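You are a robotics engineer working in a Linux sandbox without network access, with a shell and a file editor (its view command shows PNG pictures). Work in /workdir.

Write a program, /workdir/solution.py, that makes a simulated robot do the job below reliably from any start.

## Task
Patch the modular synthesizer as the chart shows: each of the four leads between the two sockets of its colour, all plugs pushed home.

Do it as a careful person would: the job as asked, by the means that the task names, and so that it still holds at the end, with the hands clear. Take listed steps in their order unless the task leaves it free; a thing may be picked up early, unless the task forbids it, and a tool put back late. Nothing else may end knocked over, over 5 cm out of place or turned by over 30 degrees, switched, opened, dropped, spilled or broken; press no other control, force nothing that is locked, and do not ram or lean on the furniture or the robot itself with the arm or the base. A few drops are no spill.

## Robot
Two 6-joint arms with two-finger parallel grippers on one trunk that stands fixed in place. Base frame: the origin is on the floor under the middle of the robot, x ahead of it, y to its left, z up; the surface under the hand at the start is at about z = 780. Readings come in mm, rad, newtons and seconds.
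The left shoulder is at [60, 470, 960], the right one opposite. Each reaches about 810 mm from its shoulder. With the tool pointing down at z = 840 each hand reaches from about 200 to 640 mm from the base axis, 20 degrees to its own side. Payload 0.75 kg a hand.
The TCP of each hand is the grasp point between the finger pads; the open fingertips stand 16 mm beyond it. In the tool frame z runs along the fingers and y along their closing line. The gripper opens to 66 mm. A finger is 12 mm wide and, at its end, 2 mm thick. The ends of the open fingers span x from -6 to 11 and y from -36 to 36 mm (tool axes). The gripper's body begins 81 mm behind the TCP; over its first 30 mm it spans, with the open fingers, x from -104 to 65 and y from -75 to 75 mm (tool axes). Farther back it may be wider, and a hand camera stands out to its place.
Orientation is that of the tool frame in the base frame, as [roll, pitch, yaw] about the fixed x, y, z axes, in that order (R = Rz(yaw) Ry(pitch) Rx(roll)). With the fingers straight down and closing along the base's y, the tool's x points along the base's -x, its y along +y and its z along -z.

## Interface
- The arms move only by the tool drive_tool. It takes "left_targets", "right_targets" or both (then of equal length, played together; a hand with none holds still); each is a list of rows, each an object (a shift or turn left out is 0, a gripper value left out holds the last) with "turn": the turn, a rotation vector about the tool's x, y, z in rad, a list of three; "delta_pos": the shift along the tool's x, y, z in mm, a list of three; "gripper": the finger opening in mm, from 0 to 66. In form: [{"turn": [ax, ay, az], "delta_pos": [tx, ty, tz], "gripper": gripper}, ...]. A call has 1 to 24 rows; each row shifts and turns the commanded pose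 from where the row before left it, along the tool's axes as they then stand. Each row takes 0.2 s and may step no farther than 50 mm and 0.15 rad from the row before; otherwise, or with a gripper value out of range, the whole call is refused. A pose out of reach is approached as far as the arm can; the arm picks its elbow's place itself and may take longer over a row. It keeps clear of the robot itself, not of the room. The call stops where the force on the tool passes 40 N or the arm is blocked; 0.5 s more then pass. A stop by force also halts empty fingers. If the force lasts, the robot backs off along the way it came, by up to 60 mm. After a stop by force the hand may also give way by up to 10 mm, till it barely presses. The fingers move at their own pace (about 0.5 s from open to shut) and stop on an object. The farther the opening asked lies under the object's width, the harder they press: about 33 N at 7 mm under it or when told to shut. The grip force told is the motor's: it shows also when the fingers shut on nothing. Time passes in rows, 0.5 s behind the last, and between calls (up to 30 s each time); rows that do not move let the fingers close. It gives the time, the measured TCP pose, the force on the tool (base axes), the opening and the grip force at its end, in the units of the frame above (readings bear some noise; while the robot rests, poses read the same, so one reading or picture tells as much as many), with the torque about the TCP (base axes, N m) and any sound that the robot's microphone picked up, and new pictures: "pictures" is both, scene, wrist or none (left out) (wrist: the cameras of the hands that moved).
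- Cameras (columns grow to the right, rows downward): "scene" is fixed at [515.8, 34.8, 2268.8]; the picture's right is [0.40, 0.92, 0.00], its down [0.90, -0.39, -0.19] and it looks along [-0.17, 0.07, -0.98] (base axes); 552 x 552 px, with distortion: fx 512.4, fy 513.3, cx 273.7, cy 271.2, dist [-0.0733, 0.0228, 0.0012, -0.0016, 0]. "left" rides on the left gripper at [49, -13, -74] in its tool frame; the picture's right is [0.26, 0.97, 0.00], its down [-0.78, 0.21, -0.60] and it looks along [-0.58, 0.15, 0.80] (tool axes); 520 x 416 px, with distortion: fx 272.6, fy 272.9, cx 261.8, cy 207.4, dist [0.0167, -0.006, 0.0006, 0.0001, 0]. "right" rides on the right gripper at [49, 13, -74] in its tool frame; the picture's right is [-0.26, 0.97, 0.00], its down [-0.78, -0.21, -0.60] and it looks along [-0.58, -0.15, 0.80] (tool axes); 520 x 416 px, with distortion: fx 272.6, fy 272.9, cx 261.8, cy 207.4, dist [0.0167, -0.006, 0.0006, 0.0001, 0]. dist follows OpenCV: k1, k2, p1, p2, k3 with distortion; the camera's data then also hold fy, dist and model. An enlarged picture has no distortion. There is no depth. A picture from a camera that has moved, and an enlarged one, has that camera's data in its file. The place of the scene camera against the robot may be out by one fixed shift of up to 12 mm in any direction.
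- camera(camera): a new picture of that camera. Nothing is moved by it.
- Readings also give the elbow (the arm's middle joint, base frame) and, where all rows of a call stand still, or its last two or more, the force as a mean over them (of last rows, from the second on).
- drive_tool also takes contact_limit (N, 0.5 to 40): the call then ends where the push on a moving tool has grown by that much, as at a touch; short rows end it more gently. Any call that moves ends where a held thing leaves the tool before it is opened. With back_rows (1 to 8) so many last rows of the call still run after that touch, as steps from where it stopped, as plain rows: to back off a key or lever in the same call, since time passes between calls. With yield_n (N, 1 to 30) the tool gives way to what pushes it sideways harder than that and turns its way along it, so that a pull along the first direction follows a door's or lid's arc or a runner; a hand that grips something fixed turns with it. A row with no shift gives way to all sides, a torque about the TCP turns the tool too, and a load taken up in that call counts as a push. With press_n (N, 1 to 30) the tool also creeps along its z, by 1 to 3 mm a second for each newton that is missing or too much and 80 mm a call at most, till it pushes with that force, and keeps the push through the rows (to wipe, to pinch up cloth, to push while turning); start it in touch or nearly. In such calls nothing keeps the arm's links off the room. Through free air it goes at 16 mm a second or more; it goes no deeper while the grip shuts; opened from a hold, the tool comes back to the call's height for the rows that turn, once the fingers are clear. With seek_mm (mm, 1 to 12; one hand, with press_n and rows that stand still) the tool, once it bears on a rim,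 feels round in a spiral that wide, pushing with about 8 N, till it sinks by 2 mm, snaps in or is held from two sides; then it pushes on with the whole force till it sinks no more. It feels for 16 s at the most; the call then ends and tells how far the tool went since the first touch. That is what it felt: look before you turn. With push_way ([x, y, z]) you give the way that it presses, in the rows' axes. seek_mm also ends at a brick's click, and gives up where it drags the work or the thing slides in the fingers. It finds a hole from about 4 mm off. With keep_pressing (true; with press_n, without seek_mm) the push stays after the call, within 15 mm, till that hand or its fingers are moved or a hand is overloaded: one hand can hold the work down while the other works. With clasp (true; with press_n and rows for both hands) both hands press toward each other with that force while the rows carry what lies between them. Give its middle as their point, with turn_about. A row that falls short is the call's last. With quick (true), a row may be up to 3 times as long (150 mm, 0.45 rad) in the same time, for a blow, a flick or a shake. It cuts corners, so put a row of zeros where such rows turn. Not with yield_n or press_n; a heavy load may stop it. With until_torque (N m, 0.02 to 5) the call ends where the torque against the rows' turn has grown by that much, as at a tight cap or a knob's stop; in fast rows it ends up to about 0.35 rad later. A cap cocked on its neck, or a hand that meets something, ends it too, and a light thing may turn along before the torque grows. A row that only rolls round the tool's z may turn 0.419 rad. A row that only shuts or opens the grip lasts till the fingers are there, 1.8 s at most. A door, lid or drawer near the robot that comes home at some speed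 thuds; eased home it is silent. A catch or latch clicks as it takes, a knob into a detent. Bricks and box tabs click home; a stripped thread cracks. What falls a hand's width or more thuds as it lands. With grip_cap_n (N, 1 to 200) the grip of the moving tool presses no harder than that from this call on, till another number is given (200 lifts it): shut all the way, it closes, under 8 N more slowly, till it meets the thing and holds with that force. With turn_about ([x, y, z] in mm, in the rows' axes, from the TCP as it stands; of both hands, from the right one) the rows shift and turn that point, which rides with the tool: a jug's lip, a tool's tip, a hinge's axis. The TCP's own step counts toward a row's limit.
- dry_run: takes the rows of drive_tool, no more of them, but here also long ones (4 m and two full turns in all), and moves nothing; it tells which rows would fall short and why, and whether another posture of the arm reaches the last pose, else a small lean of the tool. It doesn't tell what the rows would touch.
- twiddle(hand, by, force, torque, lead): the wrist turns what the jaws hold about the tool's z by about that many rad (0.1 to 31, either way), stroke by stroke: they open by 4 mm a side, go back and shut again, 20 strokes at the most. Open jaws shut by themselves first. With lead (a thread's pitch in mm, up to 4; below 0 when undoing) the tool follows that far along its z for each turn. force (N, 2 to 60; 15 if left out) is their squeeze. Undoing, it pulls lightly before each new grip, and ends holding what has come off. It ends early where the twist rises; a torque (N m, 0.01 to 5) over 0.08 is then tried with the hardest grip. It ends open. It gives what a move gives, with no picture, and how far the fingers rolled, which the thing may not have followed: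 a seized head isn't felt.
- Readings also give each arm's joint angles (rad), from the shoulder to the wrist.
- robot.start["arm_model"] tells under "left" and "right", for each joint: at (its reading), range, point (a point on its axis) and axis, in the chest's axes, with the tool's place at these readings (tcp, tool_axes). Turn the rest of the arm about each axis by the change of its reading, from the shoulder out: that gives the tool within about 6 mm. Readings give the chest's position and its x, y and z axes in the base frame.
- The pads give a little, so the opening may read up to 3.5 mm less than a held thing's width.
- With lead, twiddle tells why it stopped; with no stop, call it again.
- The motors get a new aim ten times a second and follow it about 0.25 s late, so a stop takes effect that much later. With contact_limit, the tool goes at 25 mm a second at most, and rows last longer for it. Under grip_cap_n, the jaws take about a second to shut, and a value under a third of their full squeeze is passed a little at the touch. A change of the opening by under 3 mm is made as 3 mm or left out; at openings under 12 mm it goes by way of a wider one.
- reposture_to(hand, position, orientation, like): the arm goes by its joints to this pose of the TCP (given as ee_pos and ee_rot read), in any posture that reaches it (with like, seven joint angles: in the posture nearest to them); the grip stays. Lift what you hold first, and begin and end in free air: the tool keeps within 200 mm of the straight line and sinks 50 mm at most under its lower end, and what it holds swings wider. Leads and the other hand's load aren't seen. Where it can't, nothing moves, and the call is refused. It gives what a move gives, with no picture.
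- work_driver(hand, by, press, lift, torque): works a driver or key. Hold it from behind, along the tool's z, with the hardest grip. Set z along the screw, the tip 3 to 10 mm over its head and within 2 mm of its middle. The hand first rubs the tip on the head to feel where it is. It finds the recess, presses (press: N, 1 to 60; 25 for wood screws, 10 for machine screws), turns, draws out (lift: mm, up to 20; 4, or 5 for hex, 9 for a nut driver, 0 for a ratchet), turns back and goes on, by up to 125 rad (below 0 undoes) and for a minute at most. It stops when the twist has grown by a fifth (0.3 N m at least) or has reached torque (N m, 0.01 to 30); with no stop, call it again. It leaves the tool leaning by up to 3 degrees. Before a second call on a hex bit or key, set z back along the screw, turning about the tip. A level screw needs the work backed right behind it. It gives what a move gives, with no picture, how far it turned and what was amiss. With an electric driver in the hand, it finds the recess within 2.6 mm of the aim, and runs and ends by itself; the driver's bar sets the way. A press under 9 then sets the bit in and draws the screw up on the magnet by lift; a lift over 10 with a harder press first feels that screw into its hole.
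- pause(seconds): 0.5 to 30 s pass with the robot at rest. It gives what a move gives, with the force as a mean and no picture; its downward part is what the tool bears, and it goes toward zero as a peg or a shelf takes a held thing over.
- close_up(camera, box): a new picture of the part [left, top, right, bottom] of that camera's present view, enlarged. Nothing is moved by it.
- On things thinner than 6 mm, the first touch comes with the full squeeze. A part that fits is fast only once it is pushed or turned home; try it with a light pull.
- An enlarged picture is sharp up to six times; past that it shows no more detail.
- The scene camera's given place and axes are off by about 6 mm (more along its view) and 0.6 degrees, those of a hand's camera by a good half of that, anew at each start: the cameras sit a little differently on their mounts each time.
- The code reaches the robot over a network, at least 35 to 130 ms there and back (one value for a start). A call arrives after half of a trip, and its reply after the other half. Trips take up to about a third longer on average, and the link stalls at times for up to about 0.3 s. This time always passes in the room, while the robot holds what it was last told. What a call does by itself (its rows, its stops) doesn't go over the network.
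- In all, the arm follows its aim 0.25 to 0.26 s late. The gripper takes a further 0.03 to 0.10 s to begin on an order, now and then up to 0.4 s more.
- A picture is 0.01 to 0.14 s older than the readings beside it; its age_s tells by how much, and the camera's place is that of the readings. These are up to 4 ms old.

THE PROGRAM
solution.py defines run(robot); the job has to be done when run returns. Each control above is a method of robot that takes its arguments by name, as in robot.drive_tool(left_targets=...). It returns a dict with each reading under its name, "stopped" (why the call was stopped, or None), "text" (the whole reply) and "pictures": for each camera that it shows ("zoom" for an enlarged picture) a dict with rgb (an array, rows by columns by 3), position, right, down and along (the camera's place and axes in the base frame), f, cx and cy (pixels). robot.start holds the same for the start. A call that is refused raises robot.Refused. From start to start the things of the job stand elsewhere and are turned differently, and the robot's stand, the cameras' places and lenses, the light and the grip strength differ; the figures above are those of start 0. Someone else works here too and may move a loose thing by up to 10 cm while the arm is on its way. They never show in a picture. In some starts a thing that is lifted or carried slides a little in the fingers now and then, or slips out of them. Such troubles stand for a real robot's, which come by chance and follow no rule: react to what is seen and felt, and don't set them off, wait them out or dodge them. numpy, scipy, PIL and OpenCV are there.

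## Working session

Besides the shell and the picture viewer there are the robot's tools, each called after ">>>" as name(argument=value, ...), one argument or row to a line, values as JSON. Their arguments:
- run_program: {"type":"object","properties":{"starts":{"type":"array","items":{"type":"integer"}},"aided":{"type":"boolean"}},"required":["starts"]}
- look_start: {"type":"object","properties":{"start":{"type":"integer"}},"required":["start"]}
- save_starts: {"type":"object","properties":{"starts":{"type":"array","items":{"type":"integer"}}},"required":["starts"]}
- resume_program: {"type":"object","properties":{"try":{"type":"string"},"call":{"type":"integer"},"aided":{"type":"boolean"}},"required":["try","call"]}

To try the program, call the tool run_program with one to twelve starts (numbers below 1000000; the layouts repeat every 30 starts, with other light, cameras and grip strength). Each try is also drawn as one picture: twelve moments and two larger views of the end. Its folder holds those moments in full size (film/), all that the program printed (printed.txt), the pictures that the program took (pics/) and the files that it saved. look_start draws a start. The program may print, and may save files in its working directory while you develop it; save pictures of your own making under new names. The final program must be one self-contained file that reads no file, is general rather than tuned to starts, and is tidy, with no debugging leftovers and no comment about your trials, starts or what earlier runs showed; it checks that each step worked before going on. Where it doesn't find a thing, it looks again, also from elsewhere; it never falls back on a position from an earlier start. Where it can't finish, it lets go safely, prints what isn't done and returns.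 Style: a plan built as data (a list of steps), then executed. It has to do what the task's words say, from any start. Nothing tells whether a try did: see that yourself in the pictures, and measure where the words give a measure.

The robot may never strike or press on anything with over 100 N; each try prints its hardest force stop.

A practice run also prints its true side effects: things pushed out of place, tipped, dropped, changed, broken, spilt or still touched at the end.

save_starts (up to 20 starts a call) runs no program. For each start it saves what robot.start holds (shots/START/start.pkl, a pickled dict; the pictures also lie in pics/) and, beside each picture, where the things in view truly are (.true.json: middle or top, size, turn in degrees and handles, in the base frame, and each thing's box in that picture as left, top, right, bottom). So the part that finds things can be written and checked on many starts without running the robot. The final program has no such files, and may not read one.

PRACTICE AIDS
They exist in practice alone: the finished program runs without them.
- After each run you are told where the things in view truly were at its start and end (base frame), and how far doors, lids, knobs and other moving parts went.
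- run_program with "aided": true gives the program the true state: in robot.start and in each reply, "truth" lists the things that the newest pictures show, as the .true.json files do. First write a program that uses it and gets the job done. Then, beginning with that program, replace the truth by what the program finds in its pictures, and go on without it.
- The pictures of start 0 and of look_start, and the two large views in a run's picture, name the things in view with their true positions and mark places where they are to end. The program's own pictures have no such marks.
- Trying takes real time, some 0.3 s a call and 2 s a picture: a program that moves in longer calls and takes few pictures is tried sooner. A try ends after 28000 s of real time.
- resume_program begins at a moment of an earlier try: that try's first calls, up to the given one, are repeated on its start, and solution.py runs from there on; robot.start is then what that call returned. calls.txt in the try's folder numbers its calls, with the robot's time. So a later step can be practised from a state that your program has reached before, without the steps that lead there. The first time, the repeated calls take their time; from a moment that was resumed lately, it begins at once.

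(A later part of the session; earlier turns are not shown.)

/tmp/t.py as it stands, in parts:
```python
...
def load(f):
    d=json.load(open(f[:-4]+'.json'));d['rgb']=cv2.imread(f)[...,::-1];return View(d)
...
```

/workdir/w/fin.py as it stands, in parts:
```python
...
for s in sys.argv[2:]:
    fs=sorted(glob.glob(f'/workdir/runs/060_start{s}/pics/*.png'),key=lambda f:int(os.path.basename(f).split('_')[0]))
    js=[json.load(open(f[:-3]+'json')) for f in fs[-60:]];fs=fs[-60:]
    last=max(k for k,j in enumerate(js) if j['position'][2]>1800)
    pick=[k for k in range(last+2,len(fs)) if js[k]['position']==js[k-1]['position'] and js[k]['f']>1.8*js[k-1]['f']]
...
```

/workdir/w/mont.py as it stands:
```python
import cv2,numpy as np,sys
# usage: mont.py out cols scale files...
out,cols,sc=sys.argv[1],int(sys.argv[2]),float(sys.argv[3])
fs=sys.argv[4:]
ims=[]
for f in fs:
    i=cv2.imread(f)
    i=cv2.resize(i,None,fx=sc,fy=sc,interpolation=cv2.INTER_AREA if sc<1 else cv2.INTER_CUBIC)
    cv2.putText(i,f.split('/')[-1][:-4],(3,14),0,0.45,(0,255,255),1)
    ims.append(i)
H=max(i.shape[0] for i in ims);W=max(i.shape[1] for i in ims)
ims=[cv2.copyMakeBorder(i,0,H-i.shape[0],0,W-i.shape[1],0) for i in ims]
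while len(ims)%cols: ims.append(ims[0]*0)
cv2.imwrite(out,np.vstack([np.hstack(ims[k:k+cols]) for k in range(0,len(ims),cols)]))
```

View /tmp/a.png

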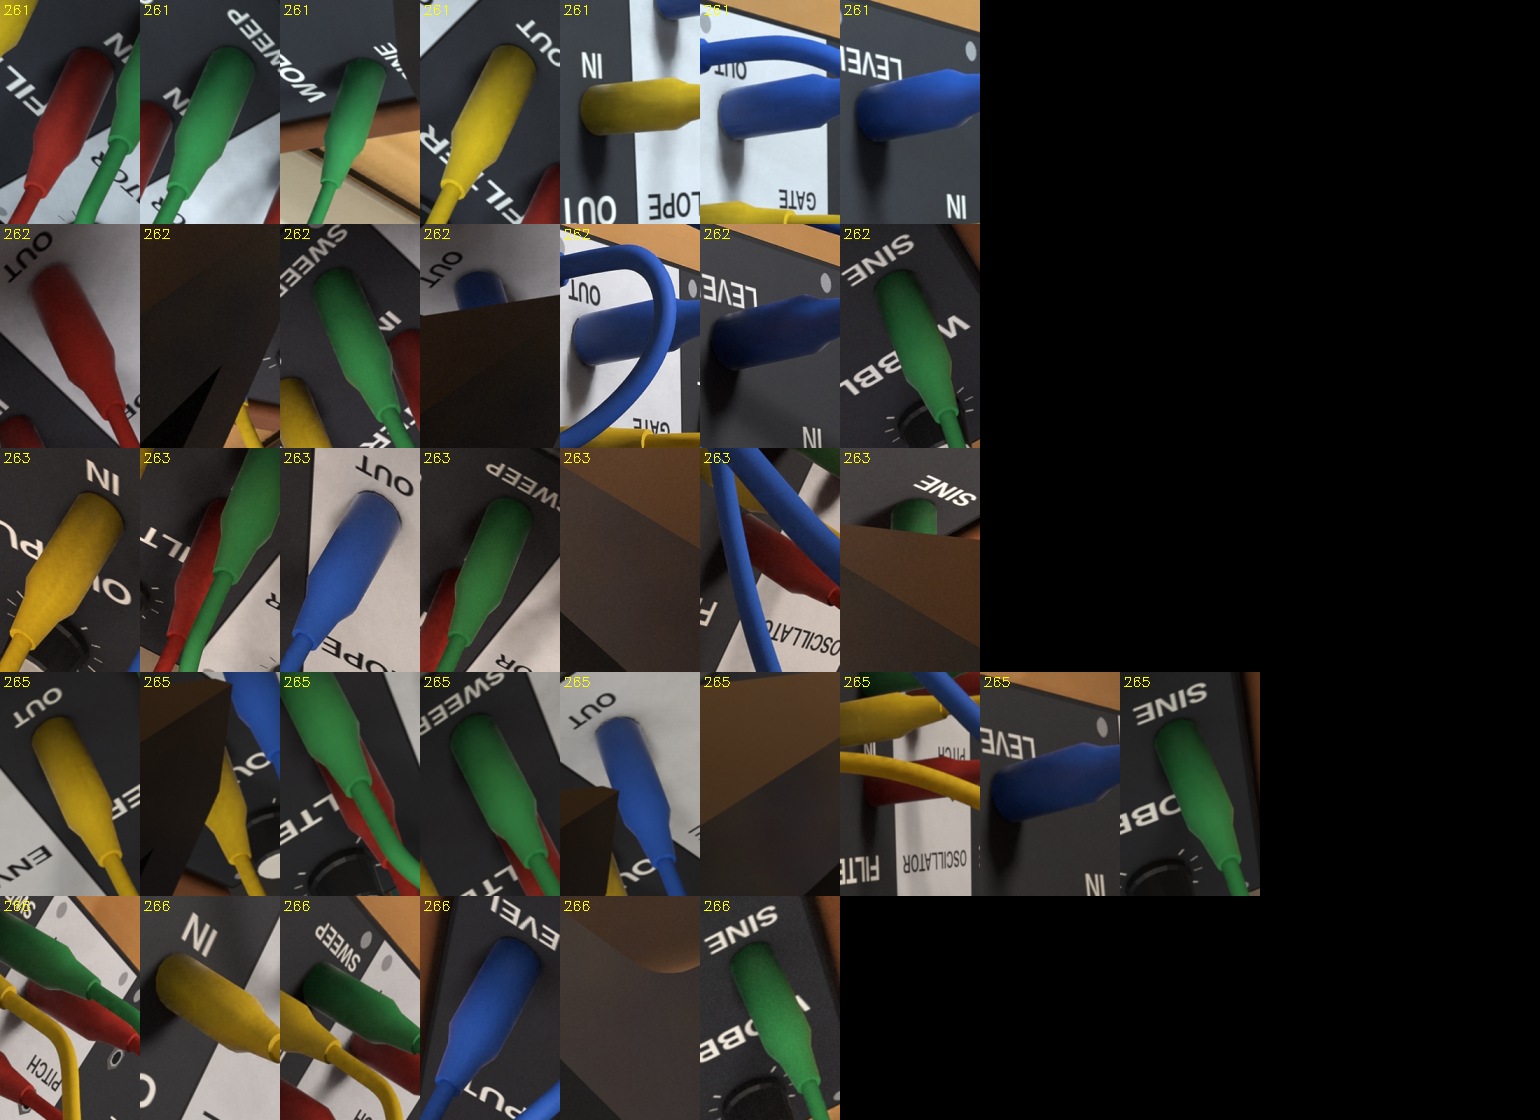

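View /tmp/b.png

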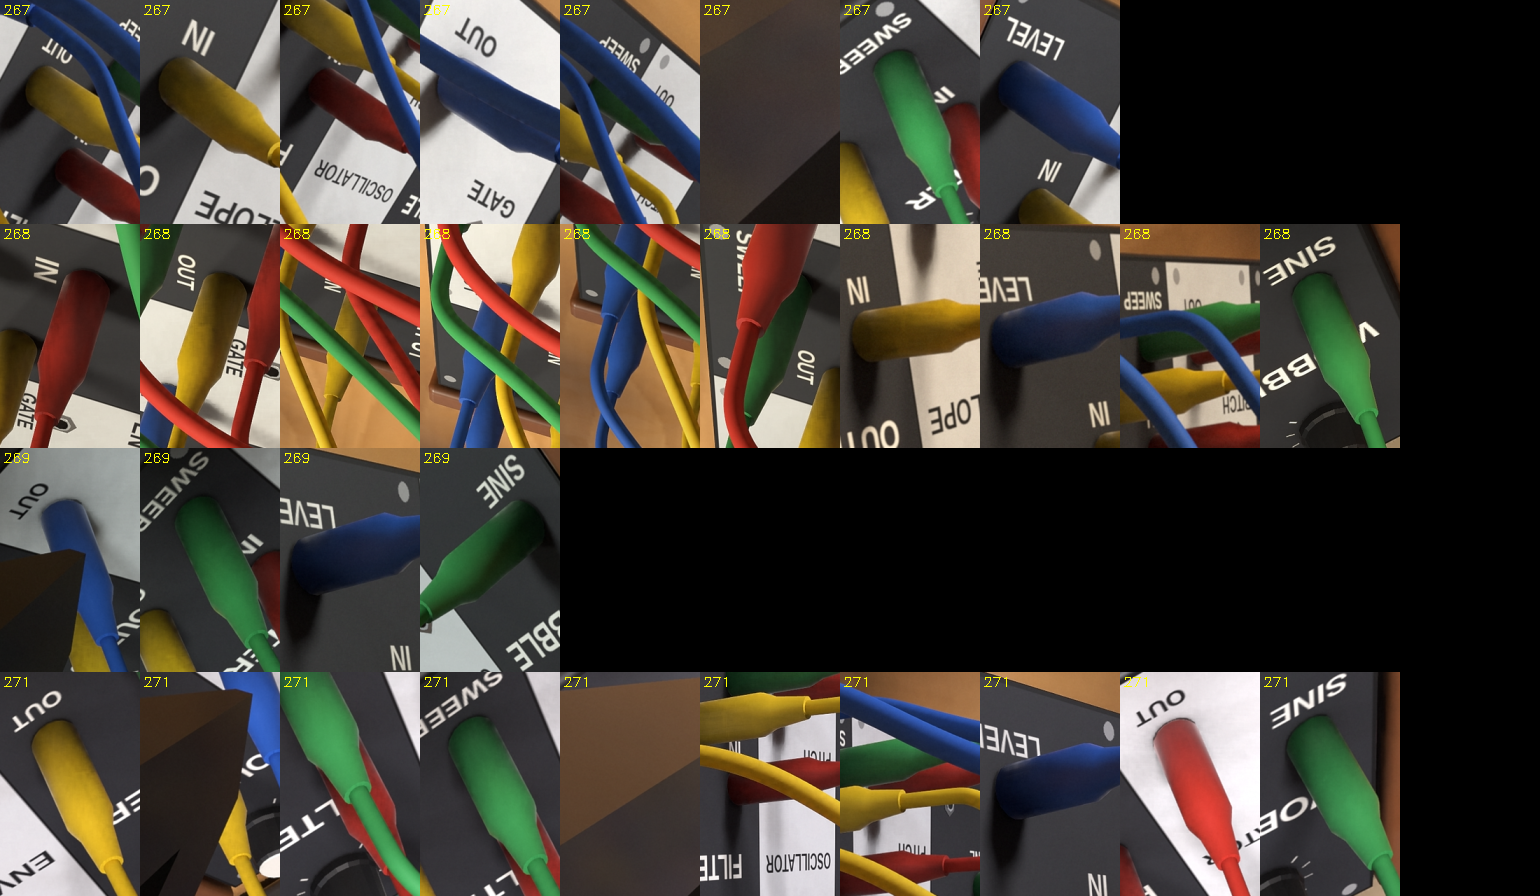

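```bash
cd /tmp; cat > /workdir/w/fin2.py <<'E'
import sys,glob,json,os,cv2,numpy as np
rows=[]
for s in sys.argv[2:]:
    fs=sorted(glob.glob(f'/workdir/runs/060_start{s}/pics/*.png'),key=lambda f:int(os.path.basename(f).split('_')[0]))
    js=[json.load(open(f[:-3]+'json')) for f in fs[-60:]];fs=fs[-60:]
    last=max(k for k,j in enumerate(js) if j['position'][2]>1800)
    shown=[k for k in range(last+2,len(fs)) if js[k]['position']==js[k-1]['position'] and js[k]['f']>1.8*js[k-1]['f']]
    pick=[k for k in range(last+2,len(fs)) if k not in shown and js[k]['f']>1.8*js[k-1]['f']]
    ims=[]
    for k in pick[-11:]:
        i=cv2.imread(fs[k]);h,w=i.shape[:2];i=cv2.resize(i[h//2-150:h//2+170,w//2-100:w//2+100],(140,224),interpolation=cv2.INTER_AREA)
        cv2.putText(i,f'{s}',(3,14),0,0.45,(0,255,255),1);ims.append(i)
    print(s,len(pick));rows+=ims
rows+=[rows[0]*0]*(-len(rows)%10)
cv2.imwrite(sys.argv[1],np.vstack([np.hstack(rows[k:k+10]) for k in range(0,len(rows),10)]))
E
python /workdir/w/fin2.py /tmp/a.png 261 263 266 267 268 269 271; cd /workdir; head -5 runs/060_start270/calls.txt | cut -c1-200; grep -n -i -v -E "s (close_up|drive_tool|camera)$" runs/060_start270/calls.txt | head -10 | cut -c1-250;  grep -n -i -v -E "s (close_up|drive_tool|camera)$" runs/060_start266/calls.txt | head | cut -c1-250; ls runs/060_start270
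```

```text
261 2
263 6
266 4
267 4
268 3
269 8
271 3
1 5.1 s drive_tool
2 9.9 s drive_tool
3 10.0 s camera
4 11.0 s close_up
5 12.0 s close_up
417:417 787.3 s reposture_to
calls.txt
film
film.png
pics
printed.txt
solution.py
```

View /tmp/a.png

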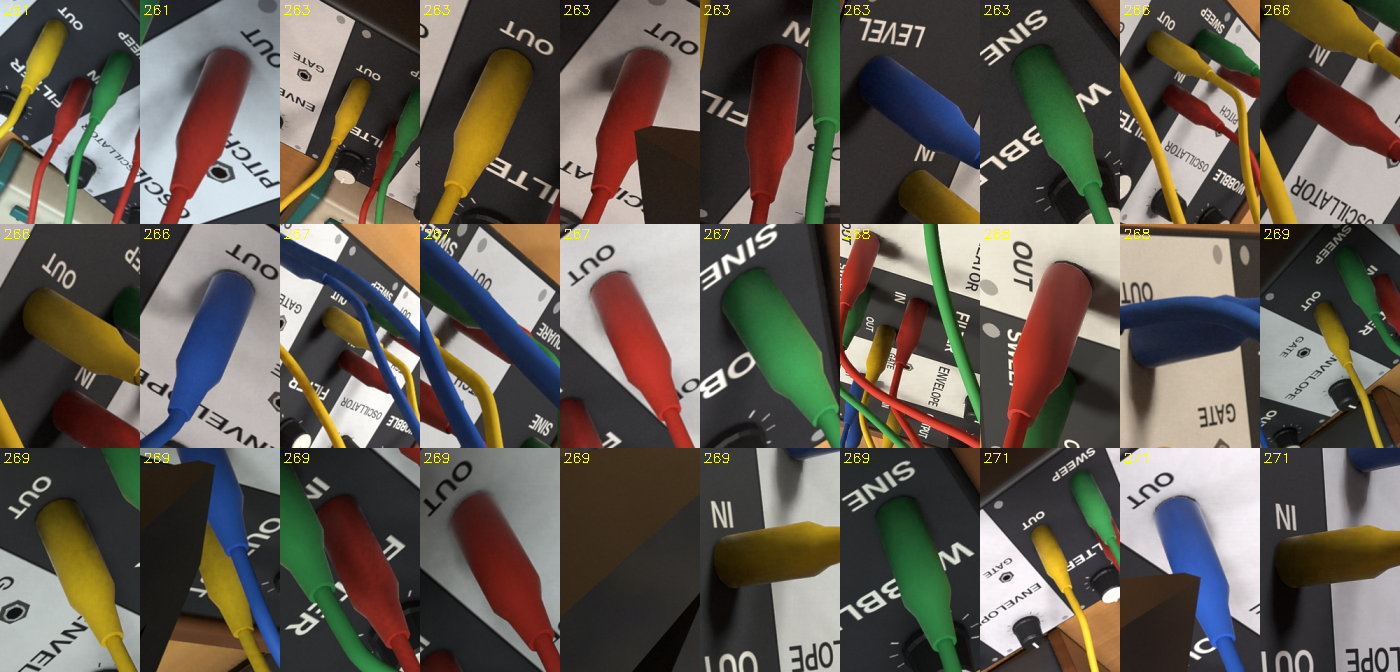

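```bash
cd /workdir; python - <<'E'
import re
L=[l.split() for l in open('runs/060_start270/calls.txt')]
out=[];prev=None
for l in L:
    k={'drive_tool':'D','close_up':'z','camera':'CAM'}.get(l[3],l[3])
    if k=='CAM': out.append(f'\n[{l[0]} {l[1]}s] ')
    else: out.append(k)
print(''.join(out))
E
ls runs/060_start270/pics/*scene.png | xargs -n1 basename | tr '\n' ' '; ls runs/060_start270/film
```

```text
DD
[3 10.0s] zzz
[7 12.9s] zzz
[11 15.4s] D
[13 20.2s] DD
[16 29.9s] DD
[19 38.0s] DD
[22 48.9s] DD
[25 59.2s] DD
[28 69.8s] DDD
[32 83.6s] D
[34 90.3s] DD
[37 99.1s] zzzzzz
[44 114.5s] zzDzzDDzzDDDzDDzDDDDDDDDzzzzDzzzzDDDDDDDDDDDDDDDDDDDDzzzD
[102 215.4s] zzDzzDzzDDDzDDzDDDDDDDDzzzzDzzzzDDDDDDDDDDDDDDDDDDDDDDDDDDDDDDDDDDDDDDzzzDDzzzD
[182 324.9s] zzDzDzDDzDzDzDzzDDzzDDDDzDDDDDzDDDDDDDDzzzzDzzzzDDDDDDDDDDDDDDDDDDDDDDDDDDDDDzzzD
[264 461.9s] zzDzDzDDzDzDzDzzDDzzDDzDDzDDDDDDDDzzzzDzzzzDDDDDDDDDDDDDDDDDDDDDDDDzzzD
[336 577.3s] zzDzDzDDzDzDzDzzDDzzDDDzDDDzDDDDDDDDzzzzDzzzzDDDDDDDDDDDDDDDDDDDDDDDzzzD
[409 706.1s] zzDzDzDDzDzDzDzzDzzDDzDDDDDzDDDDDDDDzzzzDzzzzDDDDDDDDDDDDDDDDDDDDDDDDDDDDDDDDDDDzzzDDzzzDDzzzDDzzzDzzzDDzzzD
[518 884.1s] zzDzDzDDzDzDDDDzDDDzDDDDDDDDDDDDDzzzD
[556 961.5s] zzDzDzDDzDzDzDDzzDDzzDDDDDDDDDDDDD
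[591 1045.0s] zzDzDzDDzDzDzDDzzDDzzDDDDDDDDDDDDDD
[627 1124.9s] zzDzDzDDzDzDzDDzzDDzzDDDzDDzDDDDDDDD
[664 1228.4s] zzDzDzDDzDzDzDDzzDDzzDDDDDDDDDDDDDDDzzzzDzzzzDDDDDDDDDDDDDDDDDDDDDDDDDDDDzzzD
[742 1368.2s] zzDzDzDDzDzDzDzzDDzzDDzDDzDDDDDDDzzzzDzzzzDDDDDDDDDDDDDDDDDDDDDzzzD
[810 1484.9s] zzDzDzDDzDzDzzzzzzzzzzzzzDDDzzzzzzzzzDDzzzzzzzzzDDzzzzzDzzzD
000_scene.png 004_scene.png 008_scene.png 012_scene.png 048_scene.png 055_scene.png 123_scene.png 210_scene.png 298_scene.png 374_scene.png 450_scene.png 563_scene.png 602_scene.png 638_scene.png 675_scene.png 713_scene.png 793_scene.png 862_scene.png 00_0s.png
01_54s.png
02_128s.png
03_215s.png
04_317s.png
05_462s.png
06_682s.png
07_830s.png
08_962s.png
09_1125s.png
10_1368s.png
11_1563s.png
```

```bash
cd /workdir/runs/060_start270/pics; F=$(for n in 603 619 620 639 655 656 676 692 693 697 700 714; do ls ${n}_* | grep png; done 2>/dev/null); echo $F; ls | grep png | awk -F_ '$1>=600 && $1<=735 {printf "%s ", $1}'; sed -n '556,664p' ../calls.txt | awk '{printf "%s:%s%s ", $1,$2,substr($4,1,1)}'
```

```text
603_zoom.png 619_zoom.png 639_zoom.png 655_zoom.png 676_zoom.png 692_zoom.png 714_zoom.png
600 602 603 604 606 608 611 613 615 618 619 623 624 638 639 640 642 644 647 649 651 654 655 658 659 675 676 677 679 681 684 686 688 691 692 695 696 701 704 713 714 715 717 719 722 724 726 729 730 733 734 556:961.5c 557:961.6c 558:962.3c 559:965.8d 560:965.9c 561:968.9d 562:968.9c 563:974.7d 564:975.7d 565:975.8c 566:980.8d 567:980.9c 568:994.7d 569:994.8c 570:1000.5d 571:1003.7d 572:1003.8c 573:1003.9c 574:1009.4d 575:1012.4d 576:1012.5c 577:1012.5c 578:1025.8d 579:1027.0d 580:1028.2d 581:1029.0d 582:1029.7d 583:1030.5d 584:1031.3d 585:1033.1d 586:1034.7d 587:1036.3d 588:1037.9d 589:1043.4d 590:1045.0d 591:1045.0c 592:1045.1c 593:1045.8c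 594:1049.2d 595:1049.2c 596:1052.3d 597:1052.4c 598:1057.8d 599:1058.8d 600:1058.9c 601:1064.0d 602:1064.0c 603:1074.7d 604:1074.8c 605:1080.4d 606:1083.6d 607:1083.7c 608:1083.8c 609:1089.2d 610:1092.2d 611:1092.3c 612:1092.4c 613:1105.1d 614:1105.9d 615:1107.1d 616:1108.3d 617:1109.1d 618:1109.9d 619:1110.7d 620:1111.5d 621:1113.2d 622:1114.8d 623:1116.4d 624:1118.0d 625:1123.5d 626:1124.9d 627:1124.9c 628:1125.0c 629:1125.7c 630:1128.9d 631:1129.0c 632:1132.0d 633:1132.1c 634:1137.7d 635:1138.7d 636:1138.7c 637:1143.8d 638:1143.9c 639:1155.5d 640:1155.6c 641:1161.3d 642:1164.5d 643:1164.6c 644:1164.7c 645:1170.2d 646:1173.2d 647:1173.3c 648:1173.4c 649:1199.5d 650:1203.7d 651:1204.9d 652:1204.9c 653:1206.2d 654:1206.9d 655:1207.0c 656:1208.8d 657:1210.4d 658:1214.2d 659:1216.0d 660:1217.5d 661:1219.1d 662:1224.6d 663:1228.3d 664:1228.4c 
```

```bash
cd /workdir/runs/060_start270/pics; python /workdir/w/mont.py /tmp/a.png 5 0.55 619_zoom.png 624_zoom.png 655_zoom.png 659_zoom.png 692_zoom.png 696_zoom.png 701_zoom.png 704_zoom.png 730_zoom.png 734_zoom.png; cd ../../060_start266; sed -n '405,425p' calls.txt | awk '{printf "%s:%s%s ", $1,$2,substr($4,1,1)}'; cd /workdir; cmp solution.py w/tidy_060.py && cmp solution.py runs/060_start271/solution.py && echo same
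```

```text
405:738.4d 406:738.5c 407:765.6d 408:771.0d 409:774.0d 410:775.2d 411:776.4d 412:777.2d 413:778.0d 414:779.8d 415:781.4d 416:786.5d 417:787.3r 418:788.9d 419:792.8d 420:794.4d 421:796.0d 422:797.6d 423:803.1d 424:805.9d 425:806.0c same
```

View /tmp/a.png

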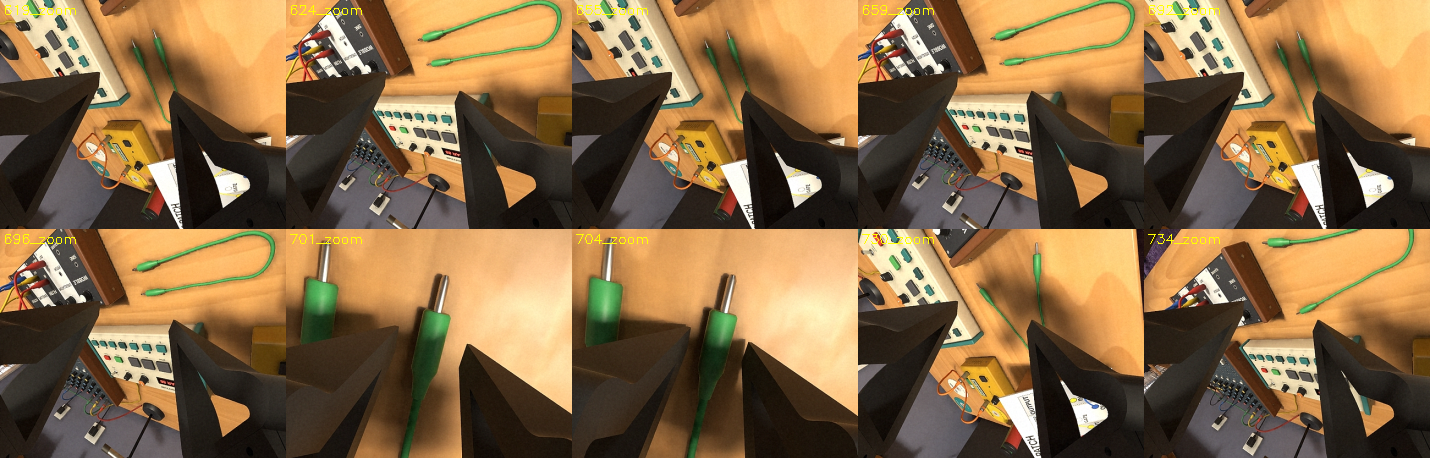

